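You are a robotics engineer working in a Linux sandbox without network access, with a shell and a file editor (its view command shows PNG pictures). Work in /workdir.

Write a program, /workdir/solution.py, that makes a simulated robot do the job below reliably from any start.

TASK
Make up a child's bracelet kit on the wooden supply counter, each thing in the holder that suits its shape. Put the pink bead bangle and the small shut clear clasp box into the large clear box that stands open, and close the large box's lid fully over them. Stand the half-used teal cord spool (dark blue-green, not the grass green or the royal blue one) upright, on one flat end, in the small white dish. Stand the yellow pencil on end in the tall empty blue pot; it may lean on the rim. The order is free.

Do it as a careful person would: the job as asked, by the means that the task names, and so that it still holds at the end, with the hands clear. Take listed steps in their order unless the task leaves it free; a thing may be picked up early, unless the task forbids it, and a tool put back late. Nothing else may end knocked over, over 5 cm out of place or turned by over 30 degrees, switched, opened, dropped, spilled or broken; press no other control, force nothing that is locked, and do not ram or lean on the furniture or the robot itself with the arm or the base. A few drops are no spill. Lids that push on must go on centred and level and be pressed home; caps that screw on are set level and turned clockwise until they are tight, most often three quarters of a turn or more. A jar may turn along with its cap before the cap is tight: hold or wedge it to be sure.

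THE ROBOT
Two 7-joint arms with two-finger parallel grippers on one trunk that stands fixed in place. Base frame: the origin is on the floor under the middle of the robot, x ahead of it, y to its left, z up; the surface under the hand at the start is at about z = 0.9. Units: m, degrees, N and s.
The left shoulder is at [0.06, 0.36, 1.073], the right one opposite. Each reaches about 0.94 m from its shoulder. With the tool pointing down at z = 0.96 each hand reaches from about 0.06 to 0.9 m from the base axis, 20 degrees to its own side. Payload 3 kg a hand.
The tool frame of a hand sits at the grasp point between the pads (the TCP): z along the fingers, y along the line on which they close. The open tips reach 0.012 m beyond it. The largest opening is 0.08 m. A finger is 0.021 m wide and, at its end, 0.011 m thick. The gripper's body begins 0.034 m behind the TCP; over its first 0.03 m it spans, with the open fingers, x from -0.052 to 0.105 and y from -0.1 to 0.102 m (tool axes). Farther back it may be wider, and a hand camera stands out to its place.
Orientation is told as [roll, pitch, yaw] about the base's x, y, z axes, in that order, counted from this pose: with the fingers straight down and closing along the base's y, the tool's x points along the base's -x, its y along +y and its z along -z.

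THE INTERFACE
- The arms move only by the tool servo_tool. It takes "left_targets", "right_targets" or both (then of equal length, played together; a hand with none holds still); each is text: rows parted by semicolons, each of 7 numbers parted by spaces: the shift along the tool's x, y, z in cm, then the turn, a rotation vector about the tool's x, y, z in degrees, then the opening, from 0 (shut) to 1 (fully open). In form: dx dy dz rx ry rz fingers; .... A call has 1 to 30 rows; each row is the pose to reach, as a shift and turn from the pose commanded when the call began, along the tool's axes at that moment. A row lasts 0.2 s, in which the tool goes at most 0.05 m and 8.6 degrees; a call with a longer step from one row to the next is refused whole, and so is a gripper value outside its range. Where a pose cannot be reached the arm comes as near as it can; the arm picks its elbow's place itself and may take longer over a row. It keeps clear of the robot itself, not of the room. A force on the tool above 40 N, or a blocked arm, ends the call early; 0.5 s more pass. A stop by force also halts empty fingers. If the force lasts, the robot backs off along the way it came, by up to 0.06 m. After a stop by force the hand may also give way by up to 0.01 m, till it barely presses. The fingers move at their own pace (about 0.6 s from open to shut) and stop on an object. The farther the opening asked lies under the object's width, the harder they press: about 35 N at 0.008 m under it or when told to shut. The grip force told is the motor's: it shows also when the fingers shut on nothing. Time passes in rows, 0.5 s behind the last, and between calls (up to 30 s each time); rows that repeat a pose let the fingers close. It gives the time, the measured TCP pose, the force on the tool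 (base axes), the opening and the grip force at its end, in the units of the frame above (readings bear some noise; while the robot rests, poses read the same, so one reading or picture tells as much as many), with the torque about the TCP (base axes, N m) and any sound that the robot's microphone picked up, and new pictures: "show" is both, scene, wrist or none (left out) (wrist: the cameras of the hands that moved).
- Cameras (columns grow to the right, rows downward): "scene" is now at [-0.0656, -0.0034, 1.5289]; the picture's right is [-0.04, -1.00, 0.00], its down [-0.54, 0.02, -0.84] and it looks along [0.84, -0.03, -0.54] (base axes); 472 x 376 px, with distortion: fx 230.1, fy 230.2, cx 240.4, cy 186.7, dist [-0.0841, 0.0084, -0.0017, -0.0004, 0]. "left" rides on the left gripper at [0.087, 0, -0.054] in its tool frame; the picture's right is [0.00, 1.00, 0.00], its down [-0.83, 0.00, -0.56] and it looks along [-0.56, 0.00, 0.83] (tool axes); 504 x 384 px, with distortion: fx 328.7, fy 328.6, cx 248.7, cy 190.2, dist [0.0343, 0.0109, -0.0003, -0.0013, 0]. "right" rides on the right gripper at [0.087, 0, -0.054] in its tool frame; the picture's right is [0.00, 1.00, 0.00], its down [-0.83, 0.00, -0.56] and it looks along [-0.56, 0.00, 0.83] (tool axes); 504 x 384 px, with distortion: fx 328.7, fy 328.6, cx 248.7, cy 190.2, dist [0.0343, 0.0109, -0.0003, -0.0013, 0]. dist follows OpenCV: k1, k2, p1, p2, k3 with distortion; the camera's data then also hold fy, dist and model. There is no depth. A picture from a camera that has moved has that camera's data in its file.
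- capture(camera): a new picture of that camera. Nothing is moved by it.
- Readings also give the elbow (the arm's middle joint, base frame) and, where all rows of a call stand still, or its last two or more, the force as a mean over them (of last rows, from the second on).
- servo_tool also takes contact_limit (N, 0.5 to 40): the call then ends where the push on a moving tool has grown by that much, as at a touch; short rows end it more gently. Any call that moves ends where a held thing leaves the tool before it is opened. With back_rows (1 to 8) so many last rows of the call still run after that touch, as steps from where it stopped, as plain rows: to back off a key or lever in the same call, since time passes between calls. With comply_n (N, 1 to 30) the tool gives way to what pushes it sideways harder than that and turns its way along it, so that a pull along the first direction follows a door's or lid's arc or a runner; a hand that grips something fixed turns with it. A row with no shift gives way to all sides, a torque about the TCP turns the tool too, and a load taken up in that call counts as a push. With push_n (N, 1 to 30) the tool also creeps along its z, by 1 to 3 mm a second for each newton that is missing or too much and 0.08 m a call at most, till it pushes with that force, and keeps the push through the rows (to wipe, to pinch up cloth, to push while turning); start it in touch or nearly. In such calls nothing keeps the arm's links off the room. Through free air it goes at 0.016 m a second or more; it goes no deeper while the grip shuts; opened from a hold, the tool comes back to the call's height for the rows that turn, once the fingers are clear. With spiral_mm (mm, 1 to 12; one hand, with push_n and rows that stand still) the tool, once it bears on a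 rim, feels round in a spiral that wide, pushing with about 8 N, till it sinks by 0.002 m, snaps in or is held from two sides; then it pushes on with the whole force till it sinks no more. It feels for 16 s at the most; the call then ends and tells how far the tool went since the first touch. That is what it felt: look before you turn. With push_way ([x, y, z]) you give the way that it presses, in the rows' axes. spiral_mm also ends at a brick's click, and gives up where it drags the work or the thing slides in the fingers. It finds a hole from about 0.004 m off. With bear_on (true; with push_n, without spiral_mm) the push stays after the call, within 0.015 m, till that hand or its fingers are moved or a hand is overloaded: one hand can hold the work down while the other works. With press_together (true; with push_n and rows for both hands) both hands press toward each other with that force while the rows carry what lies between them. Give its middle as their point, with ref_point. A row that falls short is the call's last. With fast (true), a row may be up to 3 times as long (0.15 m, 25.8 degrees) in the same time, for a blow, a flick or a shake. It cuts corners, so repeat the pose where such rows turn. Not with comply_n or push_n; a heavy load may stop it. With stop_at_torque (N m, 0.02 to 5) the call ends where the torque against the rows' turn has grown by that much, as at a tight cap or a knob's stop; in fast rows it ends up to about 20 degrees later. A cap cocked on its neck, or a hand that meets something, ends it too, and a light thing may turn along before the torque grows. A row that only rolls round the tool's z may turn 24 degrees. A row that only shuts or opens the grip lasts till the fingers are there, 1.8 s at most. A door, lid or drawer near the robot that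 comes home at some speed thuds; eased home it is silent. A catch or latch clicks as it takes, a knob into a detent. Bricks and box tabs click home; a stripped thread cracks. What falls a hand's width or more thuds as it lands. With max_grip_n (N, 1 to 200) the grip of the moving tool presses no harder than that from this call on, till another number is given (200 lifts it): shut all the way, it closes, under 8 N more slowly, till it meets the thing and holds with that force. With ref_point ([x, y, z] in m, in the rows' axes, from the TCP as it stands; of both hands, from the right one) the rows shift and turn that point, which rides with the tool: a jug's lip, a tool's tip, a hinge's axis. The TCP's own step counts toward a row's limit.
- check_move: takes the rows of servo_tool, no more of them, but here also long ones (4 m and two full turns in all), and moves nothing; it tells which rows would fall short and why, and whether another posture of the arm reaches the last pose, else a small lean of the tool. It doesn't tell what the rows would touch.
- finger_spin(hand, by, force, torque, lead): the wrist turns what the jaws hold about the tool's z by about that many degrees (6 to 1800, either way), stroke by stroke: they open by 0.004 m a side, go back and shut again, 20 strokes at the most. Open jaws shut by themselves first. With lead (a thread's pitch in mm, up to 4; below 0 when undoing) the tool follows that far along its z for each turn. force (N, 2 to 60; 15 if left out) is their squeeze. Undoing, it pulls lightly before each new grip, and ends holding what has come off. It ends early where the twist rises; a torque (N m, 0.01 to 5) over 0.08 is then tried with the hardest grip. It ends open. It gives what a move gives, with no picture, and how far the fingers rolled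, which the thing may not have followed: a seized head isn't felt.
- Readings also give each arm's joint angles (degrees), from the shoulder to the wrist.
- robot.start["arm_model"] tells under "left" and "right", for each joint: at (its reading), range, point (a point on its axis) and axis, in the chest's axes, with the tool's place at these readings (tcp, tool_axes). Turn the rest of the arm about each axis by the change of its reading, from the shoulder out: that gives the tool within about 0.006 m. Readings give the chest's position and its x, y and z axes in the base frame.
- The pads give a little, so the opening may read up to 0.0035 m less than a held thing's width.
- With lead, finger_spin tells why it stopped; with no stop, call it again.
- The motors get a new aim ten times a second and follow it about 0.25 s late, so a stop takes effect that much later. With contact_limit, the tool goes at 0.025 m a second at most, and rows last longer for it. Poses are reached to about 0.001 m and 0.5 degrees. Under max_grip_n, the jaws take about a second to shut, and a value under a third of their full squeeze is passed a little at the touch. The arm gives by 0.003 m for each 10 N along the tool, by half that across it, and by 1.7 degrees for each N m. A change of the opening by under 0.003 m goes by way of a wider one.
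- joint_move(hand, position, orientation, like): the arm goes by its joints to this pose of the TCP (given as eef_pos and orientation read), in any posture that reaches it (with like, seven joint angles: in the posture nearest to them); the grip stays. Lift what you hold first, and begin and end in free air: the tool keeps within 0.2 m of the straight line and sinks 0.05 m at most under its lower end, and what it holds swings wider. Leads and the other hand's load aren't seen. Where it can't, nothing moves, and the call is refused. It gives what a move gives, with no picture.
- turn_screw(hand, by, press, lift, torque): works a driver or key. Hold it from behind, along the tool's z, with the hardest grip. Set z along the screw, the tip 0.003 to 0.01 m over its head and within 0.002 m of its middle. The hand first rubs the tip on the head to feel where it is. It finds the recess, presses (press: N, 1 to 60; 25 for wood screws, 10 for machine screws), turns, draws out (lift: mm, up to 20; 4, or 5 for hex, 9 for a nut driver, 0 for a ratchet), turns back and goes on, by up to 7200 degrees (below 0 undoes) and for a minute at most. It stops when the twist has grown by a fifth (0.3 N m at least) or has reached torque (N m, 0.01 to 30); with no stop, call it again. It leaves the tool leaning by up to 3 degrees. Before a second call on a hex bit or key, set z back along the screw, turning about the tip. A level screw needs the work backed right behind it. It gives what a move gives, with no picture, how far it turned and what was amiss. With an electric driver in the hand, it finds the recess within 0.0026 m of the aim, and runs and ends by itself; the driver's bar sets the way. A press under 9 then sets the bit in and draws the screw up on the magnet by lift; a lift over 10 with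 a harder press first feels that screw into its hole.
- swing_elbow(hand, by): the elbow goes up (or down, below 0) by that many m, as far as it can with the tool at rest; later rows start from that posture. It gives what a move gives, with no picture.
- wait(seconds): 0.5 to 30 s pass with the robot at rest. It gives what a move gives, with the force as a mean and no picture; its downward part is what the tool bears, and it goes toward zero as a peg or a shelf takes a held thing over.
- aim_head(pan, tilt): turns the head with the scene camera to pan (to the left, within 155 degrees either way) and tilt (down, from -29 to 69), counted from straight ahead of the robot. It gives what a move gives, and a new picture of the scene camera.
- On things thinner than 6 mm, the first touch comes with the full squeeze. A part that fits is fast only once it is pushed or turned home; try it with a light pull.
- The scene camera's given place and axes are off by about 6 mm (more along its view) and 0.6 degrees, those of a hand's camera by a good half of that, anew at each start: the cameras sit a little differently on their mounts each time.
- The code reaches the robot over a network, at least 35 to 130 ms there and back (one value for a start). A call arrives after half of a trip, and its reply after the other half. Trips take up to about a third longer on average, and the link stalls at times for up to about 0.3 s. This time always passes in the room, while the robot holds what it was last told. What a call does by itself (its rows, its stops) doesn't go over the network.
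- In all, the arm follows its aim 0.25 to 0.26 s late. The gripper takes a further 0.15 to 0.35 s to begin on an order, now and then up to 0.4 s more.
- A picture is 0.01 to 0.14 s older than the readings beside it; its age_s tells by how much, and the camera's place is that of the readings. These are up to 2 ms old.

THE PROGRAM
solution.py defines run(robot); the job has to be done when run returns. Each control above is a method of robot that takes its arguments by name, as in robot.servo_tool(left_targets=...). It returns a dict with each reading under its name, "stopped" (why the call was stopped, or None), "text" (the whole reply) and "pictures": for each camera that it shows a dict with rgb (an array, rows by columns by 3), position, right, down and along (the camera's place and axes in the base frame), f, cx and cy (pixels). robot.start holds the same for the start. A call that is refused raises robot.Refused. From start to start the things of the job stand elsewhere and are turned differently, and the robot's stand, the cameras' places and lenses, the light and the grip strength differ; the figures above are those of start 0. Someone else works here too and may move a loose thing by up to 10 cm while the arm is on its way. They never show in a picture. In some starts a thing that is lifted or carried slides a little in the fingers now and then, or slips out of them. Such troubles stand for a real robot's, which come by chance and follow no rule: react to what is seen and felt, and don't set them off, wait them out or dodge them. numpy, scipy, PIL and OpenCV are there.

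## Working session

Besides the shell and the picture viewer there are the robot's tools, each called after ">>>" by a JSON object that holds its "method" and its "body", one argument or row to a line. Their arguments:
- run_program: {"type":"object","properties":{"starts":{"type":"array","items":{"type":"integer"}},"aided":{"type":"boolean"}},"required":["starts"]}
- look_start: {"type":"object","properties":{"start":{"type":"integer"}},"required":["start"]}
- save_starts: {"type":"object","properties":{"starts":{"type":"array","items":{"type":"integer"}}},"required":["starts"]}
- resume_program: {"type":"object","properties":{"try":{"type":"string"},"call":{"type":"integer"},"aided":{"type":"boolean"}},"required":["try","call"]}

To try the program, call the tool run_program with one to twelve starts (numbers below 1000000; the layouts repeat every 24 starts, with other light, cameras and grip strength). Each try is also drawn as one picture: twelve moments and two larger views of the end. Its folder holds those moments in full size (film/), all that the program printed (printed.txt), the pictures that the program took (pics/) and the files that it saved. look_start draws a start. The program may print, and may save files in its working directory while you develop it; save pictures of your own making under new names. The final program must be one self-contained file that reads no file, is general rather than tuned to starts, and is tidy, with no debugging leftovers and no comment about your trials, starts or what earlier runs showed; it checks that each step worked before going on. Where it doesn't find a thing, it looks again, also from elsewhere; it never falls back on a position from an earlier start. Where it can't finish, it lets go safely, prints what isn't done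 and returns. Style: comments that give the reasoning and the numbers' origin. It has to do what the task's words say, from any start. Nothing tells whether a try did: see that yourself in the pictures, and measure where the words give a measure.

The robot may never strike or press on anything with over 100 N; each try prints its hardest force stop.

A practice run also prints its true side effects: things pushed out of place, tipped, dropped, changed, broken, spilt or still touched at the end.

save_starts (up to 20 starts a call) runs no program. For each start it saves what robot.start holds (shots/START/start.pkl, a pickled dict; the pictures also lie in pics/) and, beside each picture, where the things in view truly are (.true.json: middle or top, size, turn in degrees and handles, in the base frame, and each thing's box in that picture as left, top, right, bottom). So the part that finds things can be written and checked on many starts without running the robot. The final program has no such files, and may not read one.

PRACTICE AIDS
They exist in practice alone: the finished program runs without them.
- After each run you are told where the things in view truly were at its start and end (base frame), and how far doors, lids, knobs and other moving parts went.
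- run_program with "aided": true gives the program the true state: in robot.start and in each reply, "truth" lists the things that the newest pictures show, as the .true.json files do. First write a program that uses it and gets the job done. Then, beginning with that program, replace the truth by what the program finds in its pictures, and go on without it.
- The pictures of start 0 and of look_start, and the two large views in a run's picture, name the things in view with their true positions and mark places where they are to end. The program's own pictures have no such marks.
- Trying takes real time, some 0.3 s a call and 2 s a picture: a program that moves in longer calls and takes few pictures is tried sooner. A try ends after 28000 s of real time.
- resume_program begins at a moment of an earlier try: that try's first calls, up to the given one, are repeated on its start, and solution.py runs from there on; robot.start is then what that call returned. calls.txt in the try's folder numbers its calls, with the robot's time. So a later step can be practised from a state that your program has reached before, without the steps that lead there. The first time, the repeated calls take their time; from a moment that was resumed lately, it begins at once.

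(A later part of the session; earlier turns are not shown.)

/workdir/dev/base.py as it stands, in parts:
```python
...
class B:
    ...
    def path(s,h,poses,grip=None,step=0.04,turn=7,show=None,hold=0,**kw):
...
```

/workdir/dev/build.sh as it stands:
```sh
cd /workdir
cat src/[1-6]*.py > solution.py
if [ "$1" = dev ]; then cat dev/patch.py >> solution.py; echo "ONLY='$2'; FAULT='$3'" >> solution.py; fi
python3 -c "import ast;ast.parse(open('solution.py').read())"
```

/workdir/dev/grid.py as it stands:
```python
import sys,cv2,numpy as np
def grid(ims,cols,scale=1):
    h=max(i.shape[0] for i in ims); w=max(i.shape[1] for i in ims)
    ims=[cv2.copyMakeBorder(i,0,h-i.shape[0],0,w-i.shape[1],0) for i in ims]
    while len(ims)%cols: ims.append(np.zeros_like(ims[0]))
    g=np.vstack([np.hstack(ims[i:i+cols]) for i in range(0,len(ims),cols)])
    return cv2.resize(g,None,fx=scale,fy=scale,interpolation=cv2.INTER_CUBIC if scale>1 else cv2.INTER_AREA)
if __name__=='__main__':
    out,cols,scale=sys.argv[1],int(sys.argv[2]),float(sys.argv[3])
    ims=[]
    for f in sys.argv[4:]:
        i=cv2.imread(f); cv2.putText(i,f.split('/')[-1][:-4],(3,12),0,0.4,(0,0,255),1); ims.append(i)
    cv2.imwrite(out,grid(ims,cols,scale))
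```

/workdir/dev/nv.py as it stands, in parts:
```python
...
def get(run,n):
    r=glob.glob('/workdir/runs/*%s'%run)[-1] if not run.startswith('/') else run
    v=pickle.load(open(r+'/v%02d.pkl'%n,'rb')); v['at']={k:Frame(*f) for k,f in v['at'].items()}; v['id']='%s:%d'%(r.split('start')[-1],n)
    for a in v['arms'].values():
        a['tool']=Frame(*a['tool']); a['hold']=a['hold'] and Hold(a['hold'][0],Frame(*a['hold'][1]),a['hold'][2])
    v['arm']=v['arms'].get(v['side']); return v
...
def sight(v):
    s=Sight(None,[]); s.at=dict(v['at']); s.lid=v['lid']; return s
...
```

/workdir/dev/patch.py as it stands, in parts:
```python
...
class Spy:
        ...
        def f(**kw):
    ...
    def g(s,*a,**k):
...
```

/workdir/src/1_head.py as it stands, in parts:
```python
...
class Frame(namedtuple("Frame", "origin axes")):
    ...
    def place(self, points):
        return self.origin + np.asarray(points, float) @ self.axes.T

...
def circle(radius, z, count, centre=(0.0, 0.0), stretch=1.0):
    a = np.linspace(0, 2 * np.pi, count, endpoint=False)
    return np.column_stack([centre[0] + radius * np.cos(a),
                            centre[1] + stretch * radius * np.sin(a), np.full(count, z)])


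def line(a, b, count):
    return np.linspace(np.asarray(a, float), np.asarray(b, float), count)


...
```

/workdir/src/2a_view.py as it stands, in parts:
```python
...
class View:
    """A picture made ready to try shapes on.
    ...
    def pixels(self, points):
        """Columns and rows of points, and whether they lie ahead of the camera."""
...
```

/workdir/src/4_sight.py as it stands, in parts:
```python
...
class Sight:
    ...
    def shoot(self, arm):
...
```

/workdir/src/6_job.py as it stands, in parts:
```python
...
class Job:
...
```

```bash
cd /workdir; cat src/6_job.py; cat dev/patch.py; cat dev/lg.sh
```

```text
# ------------------------------------------------------------------------------ the job

STEPS = {"clasp": "the clasp box is not in the large box", "bangle": "the bangle is not in the large box",
         "lid": "the large box is not shut", "spool": "the spool does not stand in the dish",
         "pencil": "the pencil does not stand in the pot"}
# From 0.35 m over these places the hands' cameras have the whole counter in view, most of it twice.
SURVEY = {"right": ((0.42, -0.40), (0.55, -0.40), (0.58, -0.14), (0.42, -0.14)),
          "left": ((0.42, 0.30), (0.56, 0.24), (0.46, 0.04))}


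class Job:
    def __init__(self, robot):
        self.robot = robot
        self.arms = [Arm(robot, "right"), Arm(robot, "left")]
        self.sight = Sight(robot, self.arms)
        self.planner = Planner(self.sight, self.arms)
        self.at = self.sight.at
        self.turns = itertools.cycle((0, 20, -20))      # each survey looks from other angles
        self.pressed = False                            # the lid was felt to be home

    # ---- moving about

    def travel(self, arm, pose, opening=None):
        """Goes to a pose by a clear way; tells whether it arrived."""
        way = self.planner.route(arm, pose, opening or 0.0, detours=100)
        return bool(way) and arm.follow(way, opening)

    def withdraw(self, arm):
        """Goes back as it came, out of a tight place, until there is a clear way on."""
        while arm.trail and not self.planner.route(arm, arm.home):
            arm.move([arm.trail.pop()])

    def park(self, arm):
        for _ in range(3):
            if apart(arm.aim, arm.home) > 0.03:
                self.withdraw(arm)
                self.travel(arm, arm.home)

    def use(self, arm):
        """Takes the other arm out of this one's way."""
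        for other in self.arms:
            if other is not arm:
                self.park(other)

    def first(self, choices):
        """The first (option, way) that the robot's own check lets pass."""
        for option, way in choices:
            self.use(option.arm)
            if option.arm.reaches(way + option.poses[1:]):
                return option, way
        return None, None

    # ---- looking

    def survey(self):
        turn, shots = next(self.turns), []
        for arm in self.arms:
            self.use(arm)
            self.withdraw(arm)
            for x, y in SURVEY[arm.side]:
                if self.travel(arm, np.array([x, y, TABLE + 0.35, turn, 0, 0]), OPENING):
                    shots.append(self.sight.shoot(arm))
        for arm in self.arms:
            self.park(arm)
        if shots:
            self.sight.chart(shots)

    def look(self, arm, *names):
        """Renews the places of things from where the hand is; tells whether it saw them all."""
        views = [self.sight.view(self.sight.shoot(arm))]
        return all([self.sight.track(views, name) for name in names])

    def views_of(self, name, arms):
        """Yields ever more views of a thing's last place, each new one from another side."""
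        views = []
        for arm in arms:
            # What has been moved may stand anywhere near: straight up is the safe way out.
            raised = shifted(arm.aim, (TABLE + 0.18 - arm.aim[2]) * UP)
            if raised[2] > arm.aim[2] + 0.02 and self.planner.route(arm, raised) and arm.reaches([raised]):
                self.travel(arm, raised)
        for _ in range(3):
            option, way = self.first(self.planner.lookouts(arms, name, [view.eye for view in views]))
            if option and option.arm.follow(way):
                views.append(self.sight.view(self.sight.shoot(option.arm)))
                yield views

    def seek(self, name, arms):
        """Looks for a thing round its last place; tells whether it was found."""
        return any(self.sight.track(views[-1:], name) or (len(views) > 1 and self.sight.track(views, name))
                   for views in self.views_of(name, arms))

    def locate(self, name):
        """Makes sure of a thing's place, by as wide a search as it takes."""
        for search_again in (False, True, True):
            if search_again and not self.sight.knows(name):
                self.survey()
            if name in self.sight.unsure and name in self.at:
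                self.seek(name, self.arms)
        return self.sight.knows(name)

    # ---- picking up

    def choose(self, name):
        """The best plan to bring a thing to its holder; failing that, to a stop on the way."""
        for aside in (False, True):
            for plan, poses in self.planner.transfers(name, aside):
                self.use(plan.arm)
                if plan.arm.reaches(poses):
                    return plan
        return None

    def pick(self, plan):
        """Grips a thing and lifts it; tells whether it is held."""
        arm, grip, name = plan.arm, plan.grip, plan.grip.hold.name
        planned, cloud, pose = self.at[name], self.planner.cloud([name]), plan.pose
        if not self.travel(arm, plan.start, grip.opening):
            self.sight.unsure.add(name)
            return False
        # Someone may move the thing while the arm is on its way: it is looked at from 8 cm
        # and again with the fingertips just over it.  If it has gone far, the plan is void.
        for distance in (0.03, 0.022):
            if not self.look(arm, name):
                break
            same = [self.at[name] @ turn for _, turn in likenesses(name)]
            seen = max(same, key=lambda frame: np.trace(frame.axes.T @ planned.axes))
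            if not seen.is_near(planned, 0.015, 12):
                break
            pose = pose_of(seen @ planned.inverse @ frame_of(plan.pose), pose[3])
            if arm.clearance(pose, cloud, grip.opening) < 0.002 or not arm.move([backed(pose, distance)], stride=0.02):
                break
        else:
            if self.take(arm, grip, pose):
                return True
            self.sight.unsure.add(name)
        arm.move([shifted(pose, plan.start[:3] - plan.pose[:3])], stride=0.02)
        if not self.sight.knows(name):
            self.look(arm, name)
        return False

    def take(self, arm, grip, pose):
        """Goes down the last bit, shuts the fingers and lifts."""
        hold = grip.hold
        # Flat things need the tips right down on the counter, which is felt for.
        met = arm.feel(pose if hold.name == "spool" else backed(pose, -0.006))
        if not met or arm.aim[2] < pose[2] + 0.003:
            if met:
                arm.move([shifted(arm.aim, 0.001 * UP)], rest=0)
            # The thing's height in the hand follows from where the hand has stopped.
            hold = hold._replace(frame=frame_of(shifted(pose, (arm.aim[2] - pose[2]) * UP)).inverse @ frame_of(pose) @ hold.frame)
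            arm.grip(grip.force)
            # The pads give by up to 3.5 mm.
            if abs(arm.width - hold.width) < 0.0045:
                arm.hold = hold
                arm.move([shifted(arm.aim, 0.035 * UP)], stride=0.012)
                return self.still_holds(arm)
            arm.set_fingers(grip.opening)
        self.planner.failed.append(pose)
        return False

    def still_holds(self, arm):
        hold = arm.hold
        if arm.width < hold.width - 0.005:
            print(f"The {hold.name} slipped out of the fingers.")
            arm.hold = None
            below = arm.tool @ hold.frame
            self.at[hold.name] = step(*below.origin[:2], TABLE, below.yaw * (hold.name in YAWS))
            self.sight.unsure.add(hold.name)
            arm.set_fingers(min(hold.width + 0.02, OPENING))
        return bool(arm.hold)

    # ---- setting down

    def put(self, arm, aside):
        """Brings the held thing to its holder, or to a stop, and lets go of it there."""
        name, checked = arm.hold.name, False
        for attempt in range(10):
            aside = aside or attempt >= 7 or not self.sight.knows(HOLDER[name])
            option, way = self.first(self.planner.carries(arm, aside))
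            if not option:
                if aside:
                    self.withdraw(arm)
                aside = True
                continue
            # The hand only goes down from where it has just seen the holder and its load.
            ready = checked and apart(arm.aim, option.poses[0]) < 0.025
            arrived = arm.move(way, stride=0.02) if ready else arm.follow(way)
            if not self.still_holds(arm):
                return
            checked = arrived and not ready and self.check(arm, aside)
            if arrived and ready and self.land(arm, *option.poses, aside):
                return
            if not self.still_holds(arm):
                return

    def check(self, arm, aside):
        """Looks at the held thing and its holder; tells whether the hand is still over that."""
        name, holder = arm.hold.name, HOLDER[arm.hold.name]
        if name == "pencil":
            # With the hand tipped over, only the head's camera has the pot in view.
            view = self.sight.head_view()
            self.sight.read_hold(arm, view)
            there = aside or self.sight.watch_pot(view)
        else:
            shot = self.sight.shoot(arm)
            self.sight.read_hold(arm, self.sight.view(shot._replace(load=[])))
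            there = aside or self.sight.track([self.sight.view(shot)], holder)
        if not there:
            self.seek(holder, [arm])
        return there

    def land(self, arm, above, pose, aside):
        """Lowers the held thing till it bears and lets go; tells whether it did."""
        name, holder = arm.hold.name, HOLDER[arm.hold.name]
        way = unit(above[:3] - pose[:3])
        below = shifted(pose, -0.004 * way)
        if name == "pencil" and not aside:
            # Its length under the fingers may be 1 cm less than was seen.
            deeper = shifted(below, -0.012 * UP)
            if arm.clearance(deeper, self.planner.cloud(), arm.width) > 0.003:
                below = deeper
            met = arm.feel(shifted(pose, 0.06 * way))
        else:
            met = not arm.move([shifted(pose, 0.045 * way)], stride=0.02, rest=0)
        if not met:
            arm.feel(below)
        if arm.width < arm.hold.width - 0.005:
            return False
        # A thing that stops well short of its place has met a rim.
        landed = arm.aim[2] < pose[2] + {"spool": 0.008, "pencil": 0.02}.get(name, 0.022)
        if landed and name == "pencil" and not aside:
            before = self.at[holder]
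            landed = self.sight.watch_pot(self.sight.head_view()) and self.at[holder].is_near(before, 0.025, 1)
        if not landed:
            self.planner.failed.append(pose)
            arm.move([above], stride=0.02)
            return False
        arm.move([shifted(arm.aim, 0.001 * UP)], rest=0)
        hold, pose = arm.hold, arm.aim
        arm.set_fingers(min(arm.width + (0.03 if name == "pencil" else 0.008), OPENING))
        arm.hold = None
        left = frame_of(pose) @ hold.frame
        self.sight.unsure.add(name)
        if name == "pencil" and not aside:
            self.at[name] = left
            arm.move([backed(pose, 0.06)], stride=0.015)
        else:
            # A thing that has landed tipped settles flat.
            floor = TABLE + (0 if aside else BOX_FLOOR if holder == "box" else DISH_FLOOR)
            self.at[name] = step(*left.place(HALF[name][2] * UP)[:2], floor, left.yaw * (name in YAWS))
            arm.move([shifted(pose, 0.022 * UP), above], stride=0.012)
            self.look(arm, *[holder] * (not aside), name)
        self.withdraw(arm)
        return True

    def make_room(self):
        """Slides the clasp box to its end of the large box, so that the bangle lies beside it."""
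        if not self.sight.is_in("clasp") or self.planner.room("clasp") >= 0.019:
            return
        option, way = self.first(self.planner.shoves())
        if not option:
            return
        arm, (above, behind, end) = option.arm, option.poses
        if not arm.follow(way):
            return
        arm.set_fingers(0.0)
        before = self.at["clasp"]
        if self.look(arm, "box", "clasp") and self.at["clasp"].is_near(before, 0.004, 5):
            if not arm.feel(behind):
                arm.feel(end, 4.0)
                pushed = unit(end[:3] - behind[:3])
                self.at["clasp"] = step(*pushed * max((arm.aim - behind)[:3] @ pushed - 0.008, 0)) @ before
                arm.move([shifted(arm.aim, -0.008 * pushed)], rest=0)
            arm.move([shifted(arm.aim, 0.06 * UP)], stride=0.02)
            self.look(arm, "box", "clasp")
        self.withdraw(arm)

    def bring(self, name):
        """Takes a thing to its holder, and again as often as it is seen not to be there."""
        for _ in range(10):
            if not (self.locate(HOLDER[name]) and self.locate(name)):
                return
            if self.sight.is_in(name) and not self.sight.sticks_out(name):
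                return
            if HOLDER[name] == "box" and self.sight.lid < 60:
                return
            if HOLDER[name] == "box" and self.planner.lid_is_in_the_way():
                self.swing_lid(WIDE)
            if name == "bangle":
                self.make_room()
            plan = self.choose(name)
            if not plan:
                return
            if self.pick(plan):
                self.put(plan.arm, plan.aside)
            if plan.arm.hold:
                self.let_go(plan.arm)

    def let_go(self, arm):
        """The last resort with a load: straight down till it bears."""
        lowest = (arm.tool @ arm.hold.frame).place(hull(arm.hold.name))[:, 2].min()
        pose, name = arm.aim, arm.hold.name
        arm.feel(shifted(pose, (TABLE - lowest) * UP))
        self.at[name] = step(*(arm.tool @ arm.hold.frame).origin[:2], TABLE)
        self.sight.unsure.add(name)
        arm.set_fingers(min(arm.width + 0.01, OPENING))
        arm.hold = None
        arm.move([pose], stride=0.02)

    # ---- the lid

    def lid_is_there(self, arm):
        """Whether the hand's camera shows the lid, or else its box, where it was last seen."""
        views, box, lid = [self.sight.view(self.sight.shoot(arm))], self.at["box"], self.sight.lid
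        return ((self.sight.read_lid(views) and abs(self.sight.lid - lid) < 5)
                or (self.sight.track(views, "box") and self.at["box"].is_near(box, 0.008, 5)))

    def swing_lid(self, angle):
        """Pushes the lid to an angle, and a shut one home; tells whether there was a way to try."""
        option, way = self.first(self.planner.swings(angle))
        if not option:
            return False
        arm, (_, beside, *arc) = option.arm, option.poses
        # The lid yields to under 1 N; 5 N mean that something else is in the way.
        ready = arm.follow(way, OPENING * (angle == AJAR)) and self.lid_is_there(arm)
        done = ready and not arm.feel(beside) and arm.move(arc, stride=0.005, rest=0, contact_limit=5.0)
        if done:
            self.sight.lid = angle
        if done and angle <= SHUT:
            met = arm.feel(shifted(arm.aim, -0.04 * UP), 6.0)
            lowest = arm.tool.place(corners(*hand_boxes(0.0)[0]))[:, 2].min()
            done = self.pressed = met and abs(lowest - TABLE - BOX[2] - LID_T) < 0.005
        if not done:
            self.planner.failed.append(beside)
        arm.move([backed(arm.aim, 0.04)], stride=0.015)
        for views in self.views_of("box", [arm]):
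            if self.sight.read_lid(views[-1:]) or (self.sight.track(views[-1:], "box") and self.sight.read_lid(views[-1:])):
                break
        return True

    def shut_lid(self):
        for _ in range(5):
            if self.is_done("lid") or not (self.is_done("clasp") and self.is_done("bangle") and self.locate("box")):
                return
            # A lid that stands at the edge of the arm's reach is first drawn nearer.
            if not (self.swing_lid(min(self.sight.lid, SHUT)) or (self.sight.lid > AJAR + 10 and self.swing_lid(AJAR))):
                return

    # ---- all of it

    def is_done(self, step_name):
        if step_name == "lid":
            return self.pressed and self.sight.lid < 8
        return self.sight.is_in(step_name)

    def work(self):
        # Tilted 40 degrees, the head has the counter in the middle of its view.
        self.robot.aim_head(pan=0, tilt=40)
        self.survey()
        # What could not be done may be possible once the other things are out of the way.
        for name in list(STEPS) * 2:
            try:
                self.shut_lid() if name == "lid" else self.bring(name)
            except self.robot.Refused as refusal:
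                print(f"A move was refused: {refusal}")
                for arm in self.arms:
                    if arm.hold:
                        self.let_go(arm)
        for arm in self.arms:
            self.park(arm)
        missing = [text for name, text in STEPS.items() if not self.is_done(name)]
        print("Not done: " + "; ".join(missing) + "." if missing else "The kit is made up.")


def run(robot):
    Job(robot).work()


# ======== DEV ONLY: logging; the program itself never reads the truth ========
import pickle, time, traceback
np.set_printoptions(precision=3, suppress=True, linewidth=200)
TN={'box':'card box','clasp':'clasp box','bangle':'bead bangle','spool':'half-used cord spool','dish':'sorting dish','pencil':'pencil','pot':'spare tool pot'}
class D: T={}; now=[]; n=0; t=0; calls=0; lob=0; depth=0
def log(*a): print('%3d %3.0f'%(D.calls,D.t),' '*D.depth,*a,file=open('log.txt','a'))
class Spy:
    def __init__(s,r): s.r=r; s.start=r.start; s.Refused=r.Refused; s.upd(r.start)
    def upd(s,o):
        D.t=o.get('t',D.t)
        if o.get('truth'):
            D.now=[t['name'] for t in o['truth']]
            for t in o['truth']:
                old=D.T.get(t['name'])
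                if old and t['name'] not in('lobster clasp','cord spool','bead','bead tub') and 'size' in t and np.linalg.norm(np.subtract(old['centre'],t['centre']))>0.004 and not any(a.hold and TN[a.hold.name]==t['name'] for a in D.job.arms): log('~~',t['name'],old['centre'],t['centre'],t['yaw'],t['tilt'])
                D.T[t['name']]=t
            lob=[t['tilt'] for t in o['truth'] if t['name']=='lobster clasp']
            if lob and max(lob)>25 and not D.lob: D.lob=1; log('LOBSTER',lob)
    def __getattr__(s,k):
        def f(**kw):
            D.calls+=1
            try: o=getattr(s.r,k)(**kw)
            except s.r.Refused as e: log('REFUSED',k,e); raise
            s.upd(o)
            if k=='servo_tool':
                f=max(np.linalg.norm(o[a+'_ft_force']) for a in('left','right'))
                if o['stopped'] and ('contact_limit' not in kw or f>10 or 'as was asked' not in o['stopped']): log('STOP %.0f N'%f,o['stopped'][:150])
                if 'out of reach' in o['text']: log('OUT OF REACH')
            if k=='check_move' and 'every row is in reach' not in o['text']: log('check_move:',o['text'][:160].replace('\n',' '))
            for l in o['text'].split('\n'):
                if 'sound' in l or 'hear' in l: log('SOUND',l[:120])
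            if k=='capture':
                c=kw['camera']; D.n+=1
                pickle.dump(dict(pic=o['pictures'][c],side=c,T=dict(D.T),now=D.now,at={n:tuple(f) for n,f in D.job.at.items()},lid=D.job.sight.lid,mounts=D.job.sight.mounts,head_shift=D.job.sight.head_shift,
                    arms={a.side:dict(aim=a.aim,tool=tuple(a.tool),width=a.width,hold=a.hold and (a.hold.name,tuple(a.hold.frame),a.hold.width),hidden=a.bodies() if c=='scene' else a.fingers()) for a in D.job.arms}),open('v%02d.pkl'%D.n,'wb'))
            return o
        return f
def err(name,f):
    t=D.T.get(TN.get(name))
    if not t: return '%s yaw %.0f'%(f.origin,f.yaw)
    h=HALF[name][2] if name in HALF else 0
    e=(f.place([0,0,h])-t['centre'])[:2]*1000; a=wrap(f.yaw-t['yaw'],180) if name in YAWS else 0
    return '%serr %.0f %.0f °%.0f tilt %.0f/%d'%('!! ' if np.hypot(*e)>10 or (abs(a)>6 and name!='pencil') else '',*e,a,f.tilt,t['tilt'])
def spy(cls,name,before=None,after=None):
    f=getattr(cls,name)
    def g(s,*a,**k):
        t=time.process_time()
        if before: log(name,before(s,*a,**k))
        D.depth+=1
        try: r=f(s,*a,**k)
        finally: D.depth-=1
        if after:
            x=after(s,r,*a,**k); dt=time.process_time()-t
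            if x is not None: log(name,'->',x,'cpu %.0f'%dt if dt>6 else '')
        return r
    setattr(cls,name,g)
_plain=is_plain
def is_plain(found,least=0.8,shown=0.5):
    D.fit='%.2f(%.2f)'%found[1:]; D.fits=getattr(D,'fits',[])+[D.fit]; return _plain(found,least,shown)
def fits():
    x=' '.join([f for f in getattr(D,'fits',[]) if f[-5:-1]>'0.50'][:7]); D.fits=[]; return x
spy(Sight,'track',after=lambda s,r,v,n:'v%d %s %s %s %s'%(D.n,n,r,fits(),err(n,s.at[n]) if r else 'LOST'))
spy(Sight,'find',after=lambda s,r,v,n,a:'v%d %s %s %s %s'%(D.n,n,r,fits(),err(n,s.at[n]) if r else 'LOST'))
spy(Sight,'chart',after=lambda s,r,v:'lid %s head %s %s '%(s.lid,s.head_shift*1000,fits())+' '.join('%s %s'%(n,s.at[n].origin[:2]) for n in LANDMARKS))
spy(Sight,'read_lid',after=lambda s,r,v:'v%d %s %s %s true %s'%(D.n,r,s.lid,fits(),D.T.get('card box lid',{}).get('now')))
def held(s,r,arm,*a):
    o=D.hold.frame; n=arm.hold.frame
    return 'v%d %s slide %s turn %s %s'%(D.n,fits(),(1000*(n.place(HALF[arm.hold.name][2]*UP)-o.place(HALF[arm.hold.name][2]*UP))).round(),rotvec(n.axes@o.axes.T).round(),err(arm.hold.name,arm.tool@n))
spy(Sight,'read_hold',after=held)
def took(s,r,arm,grip,pose):
    D.hold=arm.hold; return '%s w %.4f'%(r,arm.width)
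spy(Job,'take',after=took)
spy(Job,'choose',after=lambda s,p,n:'%s NOPLAN'%n if not p else '%s %s %s %s'%(n,p.arm.side,'ASIDE'*p.aside,p.pose))
spy(Job,'land',before=lambda s,arm,above,pose,aside:'%s %s'%(pose,'ASIDE'*aside),after=lambda s,r,*a:r)
spy(Job,'seek',before=lambda s,n,a:n)
spy(Job,'survey',before=lambda s:'')
spy(Job,'let_go',before=lambda s,a:'!!')
spy(Job,'swing_lid',before=lambda s,a:a,after=lambda s,r,a:'pressed %s lid %s'%(s.pressed,s.sight.lid))
spy(Job,'make_room',after=lambda s,r:'room %.3f'%s.planner.room('clasp') if s.sight.is_in('clasp') else 'clasp not in')
spy(Job,'first',after=lambda s,r,c:'NONE' if not r[0] else None)
spy(Job,'travel',after=lambda s,r,a,p,*k:None if r else '%s FAILED %s'%(a.side,p))
spy(Job,'still_holds',after=lambda s,r,a:None if r else 'SLIP at %s'%a.aim)
spy(Arm,'feel',after=lambda s,r,p,*k:'%s left %.1f mm'%(r,1000*np.linalg.norm(s.aim[:3]-p[:3])))
spy(Job,'bring',after=lambda s,r,n:None if s.is_done(n) else '!! %s NOT DONE'%n)

FAULT=''
_put=Job.put
def put(s,arm,aside):
    name=arm.hold.name; done=D.__dict__.get('faulted',[])
    kind=dict(k.split(':') for k in FAULT.split(',') if k).get(name)
    if not kind or name in done or aside: return _put(s,arm,aside)
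    D.faulted=done+[name]; R=np.random.default_rng(int(1e4*abs(s.robot.start['left_eef_pos'][0])))
    if kind=='side':
        arm.move([shifted(arm.aim,0.045*UP)])
        for sgn in R.permutation([1,-1]):
            p=pose_of(arm.tool@Frame(np.zeros(3),rot(x=sgn*R.uniform(55,65))),arm.aim[3])
            if arm.clearance(p,s.planner.cloud(),arm.width,arm.hold)>0.002 and arm.reaches([p]): arm.move([p]); break
    else:
        option,way=s.first(s.planner.carries(arm,False)); arm.follow(way); above,pose=option.poses
        a=R.uniform(0,6.28)
        if name=='spool': p=shifted(pose,np.array([np.cos(a),np.sin(a),0])*R.uniform(.012,.02)+0.034*UP)
        else: p=shifted(pose,-s.at['box'].axes[:,1]*R.uniform(.018,.034)+0.043*UP)
        arm.move([p],stride=.02)
    log('FAULT',name,kind); arm.set_fingers(min(arm.width+.015,.08)); arm.move([backed(arm.aim,.03)]); arm.grip(20); s.still_holds(arm)
Job.put=put
def run(robot):
    for k in list(STEPS):
        if ONLY and k not in ONLY: del STEPS[k]
    D.job=Job(Spy(robot)); t=time.process_time()
    try: D.job.work()
    except Exception: log(traceback.format_exc()); raise
    log('END cpu %.0f'%(time.process_time()-t))
# filtered log: sh dev/lg.sh start maxlines [from]
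f=$(ls -d /workdir/runs/*_start$1 | tail -1)
echo "== $f"; cut -c1-175 $f/log.txt | grep -v "track -> v[0-9]* [a-z]* True [0-9.() ]* err" | grep -v "find -> v8 [a-z]* True [0-9.() ]* err" | grep -v "track -> .*\(LOST\|True  \)" | grep -v "feel -> True left [3-6]" | grep -v "read_hold -> v[0-9]* [0-9.() ]* slide .0. 0. 0.. turn .0. 0. 0.. err" | grep -v "\(take\|land\) -> True" | tail -n +${3:-3} | head -${2:-60}
```

```bash
cd /workdir; sh dev/build.sh dev; tail -1 solution.py; ls runs | tail -5
```

```text
ONLY=''; FAULT=''
034_start144
034_start147
035_start134
035_start144
035_start147
```

>>> {"method": "run_program", "body": {
  "starts": [148,149,150,151,152,153],
  "aided": true
}}

```text
start 148: the program ran to its end; ended at 331 s after 137 calls; force stops 0; side effects: none; picture: runs/036_start148/film.png
truly, at the start (base frame, m): bead bangle middle [0.458, -0.31, 0.904], turned -70.0 degrees; card box middle [0.678, -0.002, 0.918], turned 162.0 degrees; clasp box middle [0.666, -0.162, 0.904], turned -53.0 degrees; card box lid middle [0.656, -0.067, 0.991], turned to 100.1 degrees (shut 0.0, open 170.0); half-used cord spool middle [0.658, 0.325, 0.923], turned 98.0 degrees; sorting dish middle [0.686, 0.205, 0.916], turned -173.0 degrees; pencil middle [0.509, 0.04, 0.904], turned -102.0 degrees; spare tool pot middle [0.5, 0.333, 0.955], turned 19.0 degrees; spray bottle trigger middle [0.814, -0.304, 1.125], turned to -0.0 degrees (shut 0.0, open 20.0); bead jar lid middle [0.8, 0.21, 0.994], turned -90.0 degrees; spray bottle middle [0.82, -0.34, 1.035], turned -80.0 degrees; clasp box lid middle [0.665, -0.162, 0.912], turned to -0.0 degrees (shut 0.0, open 170.0); lobster clasp middle [0.671, -0.189, 0.903], turned -43.0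 degrees; lobster clasp middle [0.68, -0.181, 0.903], turned 119.0 degrees; lobster clasp middle [0.691, -0.174, 0.903], turned -68.0 degrees; bead jar middle [0.8, 0.21, 0.949], turned -90.0 degrees
truly, at the end (base frame, m): bead bangle middle [0.653, 0.023, 0.906], turned -83.0 degrees; card box middle [0.678, -0.002, 0.918], turned 162.0 degrees; clasp box middle [0.725, -0.009, 0.906], turned 72.0 degrees; card box lid middle [0.678, -0.002, 0.939], turned to -0.0 degrees (shut 0.0, open 170.0); half-used cord spool middle [0.686, 0.204, 0.927], turned 116.0 degrees; sorting dish middle [0.686, 0.205, 0.916], turned -173.0 degrees; pencil middle [0.532, 0.3, 0.988], turned -47.0 degrees; spare tool pot middle [0.5, 0.333, 0.955], turned 19.0 degrees; microfibre cloth middle [0.557, -0.582, 0.903]
truly, parts that move: card box lid turns from 0 (shut) to 170 (open) degrees: 100.1 at the start, -0 to 100.2 on the way, -0 at the end; spray bottle trigger turns from 0 (shut) to 20 (open) degrees: -0 at the start, -0 to -0 on the way, -0 at the end; clasp box lid turns from 0 (shut) to 170 (open) degrees: -0 at the start, -0 to -0 on the way, -0 at the end; top supply unit drawer slides from 0 (shut) to 475 (open) mm: 0 at the start, 0 to 0 on the way, 0 at the end; second supply unit drawer slides from 0 (shut) to 475 (open) mm: 0 at the start, 0 to 0 on the way, 0 at the end
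The kit is made up.

start 149: the program ran to its end; ended at 293 s after 134 calls; force stops 0; side effects: none; picture: runs/036_start149/film.png
truly, at the start (base frame, m): bead bangle middle [0.539, -0.188, 0.904], turned -5.0 degrees; card box middle [0.739, -0.062, 0.918], turned -57.0 degrees; clasp box middle [0.655, -0.246, 0.904], turned 99.0 degrees; card box lid middle [0.797, -0.025, 0.991], turned to 100.1 degrees (shut 0.0, open 170.0); half-used cord spool middle [0.776, 0.086, 0.923], turned 173.0 degrees; sorting dish middle [0.65, 0.109, 0.916], turned 86.0 degrees; pencil middle [0.585, 0.21, 0.904], turned 13.0 degrees; spare tool pot middle [0.673, 0.332, 0.955], turned 129.0 degrees; spray bottle trigger middle [0.864, -0.254, 1.125], turned to -0.0 degrees (shut 0.0, open 20.0); clasp box lid middle [0.655, -0.246, 0.912], turned to -0.0 degrees (shut 0.0, open 170.0); lobster clasp middle [0.64, -0.224, 0.903], turned 84.0 degrees; lobster clasp middle [0.652, -0.223, 0.903], turned -90.0 degrees; lobster clasp middle [0.662, -0.221, 0.903], turned 107.0 degrees; spray bottle middle [0.87, -0.29, 1.035], turned -80.0 degrees; microfibre cloth middle [0.607, -0.532, 0.903]
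truly, at the end (base frame, m): bead bangle middle [0.709, -0.041, 0.906], turned -1.0 degrees; card box middle [0.738, -0.062, 0.918], turned -57.0 degrees; clasp box middle [0.754, -0.107, 0.906], turned 33.0 degrees; card box lid middle [0.738, -0.062, 0.939], turned to -0.0 degrees (shut 0.0, open 170.0); half-used cord spool middle [0.65, 0.109, 0.927], turned 170.0 degrees; sorting dish middle [0.65, 0.109, 0.916], turned 86.0 degrees; pencil middle [0.626, 0.329, 0.987], turned 5.0 degrees; spare tool pot middle [0.673, 0.332, 0.955], turned 129.0 degrees; microfibre cloth middle [0.607, -0.532, 0.903]
truly, parts that move: card box lid turns from 0 (shut) to 170 (open) degrees: 100.1 at the start, -0 to 100.2 on the way, -0 at the end; spray bottle trigger turns from 0 (shut) to 20 (open) degrees: -0 at the start, -0 to -0 on the way, -0 at the end; clasp box lid turns from 0 (shut) to 170 (open) degrees: -0 at the start, -0 to -0 on the way, -0 at the end; top supply unit drawer slides from 0 (shut) to 475 (open) mm: 0 at the start, 0 to 0 on the way, 0 at the end; second supply unit drawer slides from 0 (shut) to 475 (open) mm: 0 at the start, 0 to 0 on the way, 0 at the end
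The kit is made up.

start 150: the program ran to its end; ended at 315 s after 140 calls; force stops 0; side effects: none; picture: runs/036_start150/film.png
truly, at the start (base frame, m): bead bangle middle [0.712, -0.344, 0.904], turned -178.0 degrees; card box middle [0.728, -0.022, 0.918], turned -179.0 degrees; clasp box middle [0.592, -0.345, 0.904], turned -164.0 degrees; card box lid middle [0.729, -0.091, 0.991], turned to 100.1 degrees (shut 0.0, open 170.0); half-used cord spool middle [0.691, 0.172, 0.923], turned 61.0 degrees; sorting dish middle [0.862, 0.078, 0.916], turned -96.0 degrees; pencil middle [0.572, 0.141, 0.904], turned 134.0 degrees; spare tool pot middle [0.745, 0.299, 0.955], turned -168.0 degrees; clasp box lid middle [0.592, -0.345, 0.912], turned to -0.0 degrees (shut 0.0, open 170.0); lobster clasp middle [0.566, -0.341, 0.903], turned -156.0 degrees; lobster clasp middle [0.569, -0.351, 0.903], turned 7.0 degrees; lobster clasp middle [0.572, -0.362, 0.903], turned -177.0 degrees; bead jar lid middle [0.9, 0.21, 0.994], turned -90.0 degrees; bead jar middle [0.9, 0.21, 0.949], turned -90.0 degrees
truly, at the end (base frame, m): bead bangle middle [0.696, -0.011, 0.906], turned 94.0 degrees; card box middle [0.728, -0.022, 0.918], turned -179.0 degrees; clasp box middle [0.774, -0.011, 0.906], turned 91.0 degrees; card box lid middle [0.728, -0.022, 0.939], turned to -0.0 degrees (shut 0.0, open 170.0); half-used cord spool middle [0.86, 0.079, 0.927], turned 31.0 degrees; sorting dish middle [0.863, 0.077, 0.916], turned -96.0 degrees; pencil middle [0.755, 0.312, 0.971], turned 94.0 degrees; spare tool pot middle [0.741, 0.295, 0.955], turned -168.0 degrees
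truly, parts that move: card box lid turns from 0 (shut) to 170 (open) degrees: 100.1 at the start, -0 to 100.2 on the way, -0 at the end; clasp box lid turns from 0 (shut) to 170 (open) degrees: -0 at the start, -0 to -0 on the way, -0 at the end; spray bottle trigger turns from 0 (shut) to 20 (open) degrees: -0 at the start, -0 to -0 on the way, -0 at the end; top supply unit drawer slides from 0 (shut) to 475 (open) mm: 0 at the start, 0 to 0 on the way, 0 at the end; second supply unit drawer slides from 0 (shut) to 475 (open) mm: 0 at the start, 0 to 0 on the way, 0 at the end
The kit is made up.

start 151: the program ran to its end; ended at 297 s after 137 calls; force stops 0; side effects: none; picture: runs/036_start151/film.png
truly, at the start (base frame, m): bead bangle middle [0.542, -0.417, 0.904], turned -81.0 degrees; card box middle [0.54, -0.148, 0.918], turned -66.0 degrees; clasp box middle [0.639, -0.415, 0.904], turned -112.0 degrees; card box lid middle [0.602, -0.12, 0.991], turned to 100.1 degrees (shut 0.0, open 170.0); half-used cord spool middle [0.772, -0.09, 0.923], turned 112.0 degrees; sorting dish middle [0.799, 0.093, 0.916], turned -124.0 degrees; pencil middle [0.511, 0.142, 0.904], turned 34.0 degrees; spare tool pot middle [0.595, 0.311, 0.955], turned -102.0 degrees; spray bottle trigger middle [0.814, -0.304, 1.125], turned to -0.0 degrees (shut 0.0, open 20.0); clasp box lid middle [0.639, -0.415, 0.912], turned to -0.0 degrees (shut 0.0, open 170.0); lobster clasp middle [0.62, -0.433, 0.903], turned -104.0 degrees; lobster clasp middle [0.63, -0.436, 0.903], turned 58.0 degrees; spray bottle middle [0.82, -0.34, 1.035], turned -80.0 degrees; bead jar lid middle [0.8, 0.21, 0.994], turned -90.0 degrees
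truly, at the end (base frame, m): bead bangle middle [0.517, -0.123, 0.906], turned -118.0 degrees; card box middle [0.54, -0.148, 0.918], turned -66.0 degrees; clasp box middle [0.551, -0.194, 0.906], turned -156.0 degrees; card box lid middle [0.54, -0.148, 0.939], turned to -0.0 degrees (shut 0.0, open 170.0); half-used cord spool middle [0.8, 0.096, 0.927], turned 175.0 degrees; sorting dish middle [0.799, 0.093, 0.916], turned -124.0 degrees; pencil middle [0.549, 0.31, 0.987], turned -13.0 degrees; spare tool pot middle [0.595, 0.311, 0.955], turned -102.0 degrees; microfibre cloth middle [0.557, -0.582, 0.903]
truly, parts that move: card box lid turns from 0 (shut) to 170 (open) degrees: 100.1 at the start, -0 to 100.2 on the way, -0 at the end; spray bottle trigger turns from 0 (shut) to 20 (open) degrees: -0 at the start, -0 to -0 on the way, -0 at the end; clasp box lid turns from 0 (shut) to 170 (open) degrees: -0 at the start, -0 to -0 on the way, -0 at the end; top supply unit drawer slides from 0 (shut) to 475 (open) mm: 0 at the start, 0 to 0 on the way, 0 at the end; second supply unit drawer slides from 0 (shut) to 475 (open) mm: 0 at the start, 0 to 0 on the way, 0 at the end; supply cupboard door turns from 0 (shut) to 108 (open) degrees: 0 at the start, 0 to 0 on the way, 0 at the end
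The kit is made up.

start 152: the program ran to its end; ended at 297 s after 133 calls; force stops 0; side effects: none; picture: runs/036_start152/film.png
truly, at the start (base frame, m): bead bangle middle [0.749, -0.382, 0.904], turned -137.0 degrees; card box middle [0.594, -0.211, 0.918], turned -5.0 degrees; clasp box middle [0.762, -0.249, 0.904], turned -8.0 degrees; card box lid middle [0.6, -0.142, 0.991], turned to 100.1 degrees (shut 0.0, open 170.0); half-used cord spool middle [0.613, -0.028, 0.923], turned 45.0 degrees; sorting dish middle [0.867, -0.069, 0.916], turned -136.0 degrees; pencil middle [0.528, 0.191, 0.904], turned 133.0 degrees; spare tool pot middle [0.696, 0.159, 0.955], turned 135.0 degrees; bead jar lid middle [0.85, 0.21, 0.994], turned -90.0 degrees; spray bottle trigger middle [0.864, -0.304, 1.125], turned to -0.0 degrees (shut 0.0, open 20.0); bead jar middle [0.85, 0.21, 0.949], turned -90.0 degrees
truly, at the end (base frame, m): bead bangle middle [0.562, -0.219, 0.906], turned -100.0 degrees; card box middle [0.594, -0.211, 0.918], turned -5.0 degrees; clasp box middle [0.639, -0.221, 0.906], turned 85.0 degrees; card box lid middle [0.594, -0.21, 0.939], turned to -0.0 degrees (shut 0.0, open 170.0); half-used cord spool middle [0.867, -0.068, 0.927], turned 63.0 degrees; sorting dish middle [0.867, -0.069, 0.916], turned -136.0 degrees; pencil middle [0.711, 0.166, 0.971], turned 72.0 degrees; spare tool pot middle [0.692, 0.154, 0.955], turned 134.0 degrees
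truly, parts that move: card box lid turns from 0 (shut) to 170 (open) degrees: 100.1 at the start, -0 to 100.2 on the way, -0 at the end; spray bottle trigger turns from 0 (shut) to 20 (open) degrees: -0 at the start, -0 to -0 on the way, -0 at the end; clasp box lid turns from 0 (shut) to 170 (open) degrees: -0 at the start, -0 to -0 on the way, -0 at the end; top supply unit drawer slides from 0 (shut) to 475 (open) mm: 0 at the start, 0 to 0 on the way, 0 at the end; second supply unit drawer slides from 0 (shut) to 475 (open) mm: 0 at the start, 0 to 0 on the way, 0 at the end
The kit is made up.

start 153: the program ran to its end; ended at 394 s after 163 calls; force stops 0; side effects: none; picture: runs/036_start153/film.png
truly, at the start (base frame, m): bead bangle middle [0.558, -0.269, 0.904], turned 37.0 degrees; card box middle [0.738, -0.321, 0.918], turned 92.0 degrees; clasp box middle [0.894, -0.575, 0.904], turned -81.0 degrees; card box lid middle [0.67, -0.323, 0.991], turned to 100.1 degrees (shut 0.0, open 170.0); half-used cord spool middle [0.717, -0.002, 0.923], turned 66.0 degrees; sorting dish middle [0.927, -0.184, 0.916], turned 178.0 degrees; pencil middle [0.569, 0.13, 0.904], turned 89.0 degrees; spare tool pot middle [0.685, 0.203, 0.955], turned -72.0 degrees
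truly, at the end (base frame, m): bead bangle middle [0.749, -0.353, 0.906], turned -162.0 degrees; card box middle [0.738, -0.321, 0.918], turned 92.0 degrees; clasp box middle [0.745, -0.276, 0.906], turned -179.0 degrees; card box lid middle [0.738, -0.321, 0.939], turned to -0.0 degrees (shut 0.0, open 170.0); half-used cord spool middle [0.926, -0.185, 0.927], turned 53.0 degrees; sorting dish middle [0.927, -0.184, 0.916], turned 178.0 degrees; pencil middle [0.639, 0.201, 0.987], turned 1.0 degrees; spare tool pot middle [0.685, 0.203, 0.955], turned -72.0 degrees
truly, parts that move: card box lid turns from 0 (shut) to 170 (open) degrees: 100.1 at the start, -0 to 100.2 on the way, -0 at the end; spray bottle trigger turns from 0 (shut) to 20 (open) degrees: -0 at the start, -0 to -0 on the way, -0 at the end; clasp box lid turns from 0 (shut) to 170 (open) degrees: -0 at the start, -0 to -0 on the way, 0 at the end; top supply unit drawer slides from 0 (shut) to 475 (open) mm: 0 at the start, 0 to 0 on the way, 0 at the end; second supply unit drawer slides from 0 (shut) to 475 (open) mm: 0 at the start, 0 to 0 on the way, 0 at the end
The kit is made up.
```

```bash
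cd /workdir; for s in 150 152; do f=$(ls -d runs/*_start$s | tail -1); n=$(grep -n "choose -> pencil" $f/log.txt | head -1 | cut -d: -f1); tail -n +$n $f/log.txt | cut -c1-190; echo; done; cat /tmp/t9.py
```

```text
109 250   choose -> pencil left  [  0.528   0.182   0.915 -45.969  -8.628  -8.341] 
111 258   track -> v25 pencil True 1.05(0.97) err 2 -3 °0 tilt 0/0 
113 260   track -> v26 pencil True 1.03(0.97) err 2 -2 °0 tilt 0/0 
115 266    feel -> True left 5.0 mm 
118 271   take -> True w 0.0058 
122 279   read_hold -> v27  slide [0. 0. 0.] turn [0. 0. 0.] !! err 2 12 °57 tilt 88/76 
122 279   track -> v27 pot True 1.06(0.73) err -2 -2 °0 tilt 0/0 
124 281   land [  0.688   0.286   1.047 -91.098  78.336 -16.785] 
125 287    feel -> False left 1.3 mm 
126 294     ~~ spare tool pot [0.745, 0.299, 0.955] [0.742, 0.295, 0.955] -168.0 0
126 294    feel -> True left 11.0 mm 
130 298   land -> True 
130 298   seek pencil
135 302     find -> v29 pencil False 0.30(0.97) 1.11(0.97) LOST 
135 302    track -> v29 pencil False  LOST 
138 306     find -> v30 pencil False 0.25(0.97) 1.05(0.97) LOST 
138 306    track -> v30 pencil False  LOST 
138 306     find -> v30 pencil True 0.23(1.00) 1.11(0.97) 1.05(0.97) 1.09(1.00) err -3 -4 °-9 tilt 48/61 
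138 306    track -> v30 pencil True  err -3 -4 °-9 tilt 48/61 
140 315  END cpu 83

105 237   choose -> pencil right  [  0.489   0.233   0.916 132.688 -17.641 -16.272] 
107 246   track -> v25 pencil True 1.00(0.83) err 0 -1 °1 tilt 0/0 
109 248   track -> v26 pencil True 1.00(0.83) err -1 -1 °1 tilt 0/0 
111 254    feel -> True left 4.9 mm 
114 260   take -> True w 0.0060 
118 267   read_hold -> v27 0.82(0.92) slide [0. 0. 0.] turn [0. 0. 0.] !! err 3 14 °60 tilt 88/74 
118 267   track -> v27 pot True 1.09(0.95) err 2 -0 °0 tilt 0/0 
120 269   land [  0.642   0.147   1.047  87.125  66.158 -17.158] 
121 276    feel -> False left 0.1 mm 
122 281     ~~ spare tool pot [0.696, 0.159, 0.955] [0.692, 0.154, 0.955] 134.0 0
122 281    feel -> True left 13.4 mm 
123 281    track -> v28 pot True 1.09(0.80) err 1 -1 °0 tilt 0/0 
126 286   land -> True 
126 286   seek pencil
129 289     find -> v29 pencil False 0.31(0.97) 1.06(0.97) LOST 
129 289    track -> v29 pencil False  LOST 
132 292     find -> v30 pencil False 0.29(0.97) 1.11(0.97) LOST 
132 292    track -> v30 pencil False  LOST 
132 292     find -> v30 pencil True 0.28(1.00) 1.06(0.97) 1.11(0.97) 1.10(1.00) !! err 3 15 °7 tilt 61/87 
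132 292    track -> v30 pencil True  !! err 3 15 °7 tilt 61/87 
133 297  END cpu 74

import sys; sys.path.insert(0,'/workdir/dev')
from nv import *
import re
for r in sorted(glob.glob('/workdir/runs/0*_start*')):
    k=int(r.split('/')[-1][:3])
    if k<14 or k==16 or not os.path.exists(r+'/log.txt'): continue
    n=len(glob.glob(r+'/v*.pkl'))
    vs=[get(r,i) for i in range(max(9,n-6),n+1)]
    held=[v for v in vs if v['side']=='scene' and any(a['hold'] and a['hold'].name=='pencil' for a in v['arms'].values())]
    if not held: continue
    v=held[-1]; a=[a for a in v['arms'].values() if a['hold']][0]
    if a['aim'][2]>1.08: continue
    t=v['T']['pencil']; pot=np.array(v['T']['spare tool pot']['centre']); f=a['tool']@a['hold'].frame
    ax=f.axes[:,0]; c=np.array(t['centre']); mine=f.place([0,0,.004])
    foot=c+ax*0.086-pot; up=-ax; lean=np.degrees(np.arccos(up[2]))
    e=vs[-1]['T']['pencil']; d=np.array(e['centre'])-vs[-1]['T']['spare tool pot']['centre']
    tz=a['tool'].axes[:,2]; ld=np.degrees(np.arctan2(up[1],up[0]))
    print(r[-11:],'FLAT ' if e['centre'][2]<.975 else 'steep','end z %.3f dir %4.0f'%(e['centre'][2],wrap(np.degrees(np.arctan2(d[1],d[0]))-ld)),'| foot r %2.0f dir %4.0f z %.3f lean %2.0f'%(1000*np.hypot(*foot[:2]),wrap(np.degrees(np.arctan2(foot[1],foot[0]))-ld),t['foot_top_z'][0],lean),'hand dir %4.0f'%wrap(np.degrees(np.arctan2(tz[1],tz[0]))-ld),'err',(1000*(c-mine)).round(),'point down' if abs(wrap(t['yaw']-f.yaw))<90 else 'rubber', 'zext %.3f'%(t['foot_top_z'][1]-t['foot_top_z'][0]))
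```

```bash
cd /workdir; cat dev/nv.py; cat > /tmp/p1.py <<'E'
import sys; sys.path.insert(0,'/workdir/dev')
from nv import *
ims=[]
for r in ('036_start150','036_start152'):
    v=get('/workdir/runs/'+r,27); im=v['pic']['rgb'].copy(); V=View(v['pic'],[],v['head_shift'])
    a=[a for a in v['arms'].values() if a['hold']][0]; f=a['tool']@a['hold'].frame
    c,rw,_=V.pixels(f.place(line((-.086,0,.004),(.086,0,.004),9)))
    S=5; x0,y0=int(c.mean())-60,int(rw.mean())-60
    im=cv2.resize(im[max(y0,0):y0+120,max(x0,0):x0+120],None,fx=S,fy=S,interpolation=cv2.INTER_CUBIC)
    for x,y in zip(c,rw): cv2.circle(im,(int((x-max(x0,0)+.5)*S),int((y-max(y0,0)+.5)*S)),2,(255,0,0),-1)
    ims.append(cv2.resize(im,(600,600)))
cv2.imwrite('/workdir/dev/g.png',np.hstack(ims)[...,::-1])
E
python3 /tmp/p1.py
```

```text
import sys,time,os,pickle,glob; sys.path.insert(0,'/workdir/dev')
from grid import grid
exec(''.join(open('/workdir/src/'+f).read() for f in sorted(os.listdir('/workdir/src')) if f[0] in '123456'))
np.set_printoptions(precision=3,suppress=True,linewidth=200)
TN={'box':'card box','clasp':'clasp box','bangle':'bead bangle','spool':'half-used cord spool','dish':'sorting dish','pencil':'pencil','pot':'spare tool pot'}
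def get(run,n):
    r=glob.glob('/workdir/runs/*%s'%run)[-1] if not run.startswith('/') else run
    v=pickle.load(open(r+'/v%02d.pkl'%n,'rb')); v['at']={k:Frame(*f) for k,f in v['at'].items()}; v['id']='%s:%d'%(r.split('start')[-1],n)
    for a in v['arms'].values():
        a['tool']=Frame(*a['tool']); a['hold']=a['hold'] and Hold(a['hold'][0],Frame(*a['hold'][1]),a['hold'][2])
    v['arm']=v['arms'].get(v['side']); return v
def every(pat):
    for r in sorted(glob.glob('/workdir/runs/'+pat)):
        for f in sorted(glob.glob(r+'/v*.pkl')): yield get(r,int(f.split('/v')[-1][:-4]))
def view(v,load=True):
    if v['side']=='scene': return View(v['pic'],[b for a in v['arms'].values() for b in a['hidden']],v['head_shift'])
    a=v['arm']; H=list(a['hidden'])
    if load and a['hold'] and a['hold'].name in('clasp','spool'): H.append((a['tool']@a['hold'].frame).place(hull(a['hold'].name)))
    m=v['mounts'][v['side']]
    return View(v['pic'],H,a['tool'].axes@np.median(m,0) if m else 0)
def truth(v,n):
    t=v['T'][TN[n]]; return step(*t['centre'][:2],t['foot_top_z'][0],t['yaw'] if n in YAWS else 0)
def sight(v):
    s=Sight(None,[]); s.at=dict(v['at']); s.lid=v['lid']; return s
def draw(V,shape=(),frame=None,im=None,col=None,text=None):
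    if im is None:
        im=np.ascontiguousarray(V.camera['rgb'][...,::-1]).copy(); im[~V.open]=im[~V.open]*.7
    for k,p in enumerate(moved(shape,frame)):
        c,r,a=V.pixels(p.points); a=V.sample(p,0,1)[1]>0
        for x,y in zip(c[a],r[a]): cv2.circle(im,(int(x+.5),int(y+.5)),1,col or [(0,0,255),(0,160,0),(255,0,0),(0,0,0),(255,0,255),(0,200,200)][k%6],-1)
    if text: cv2.putText(im,text,(3,14),0,.5,(0,0,255),1)
    return im
def parts(Vs,shape,frame,slack=0):
    out=[]
    for p in moved(shape,frame):
        val,seen=sum(V.sample(p,slack,np.linalg.norm(V.eye-frame.origin)) for V in Vs)
        out.append(val.sum()/seen.sum() if seen.sum()>2 else np.nan)
    return np.array(out)
def save(ims,cols,scale=1): cv2.imwrite('/workdir/dev/g.png',grid(ims,cols,scale))
if __name__=='__main__':
    ims=[]
    for n in eval(sys.argv[2]):
        try: v=get(sys.argv[1],n)
        except FileNotFoundError: break
        ims.append(draw(view(v),text=v['id']))
    save(ims,int(sys.argv[3]) if len(sys.argv)>3 else 3,float(sys.argv[4]) if len(sys.argv)>4 else 1)
```

View /workdir/dev/g.png

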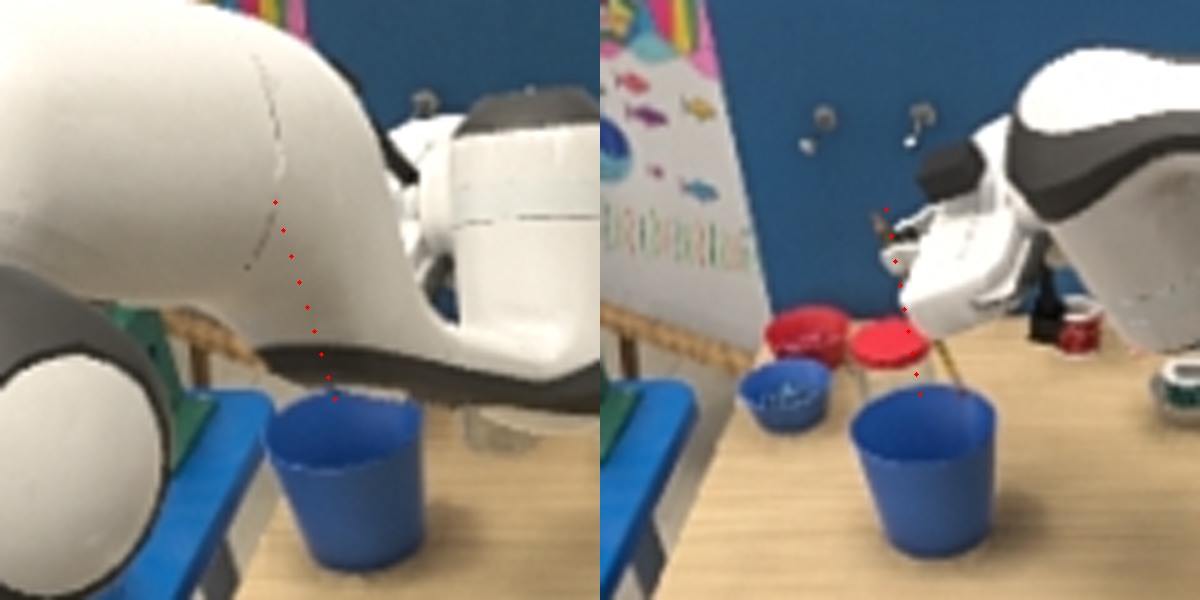

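```bash
cd /workdir; sed -n 119,124p runs/036_start150/calls.txt | cut -c1-120; sed -n 115,120p runs/036_start152/calls.txt | cut -c1-120
cat >> dev/patch.py <<'E'
_check=Job.check
def check(s,arm,aside):
    if arm.hold.name=='pencil' and EXTRA: s.sight.shoot(arm)
    return _check(s,arm,aside)
Job.check=check
EXTRA=True
E
sh dev/build.sh dev pencil
```

```text
119 271.7 s check_move
120 275.5 s servo_tool
121 279.3 s servo_tool
122 279.4 s capture
123 280.0 s check_move
124 281.0 s servo_tool
115 260.1 s check_move
116 263.6 s servo_tool
117 267.1 s servo_tool
118 267.2 s capture
119 268.1 s check_move
120 269.1 s servo_tool
```

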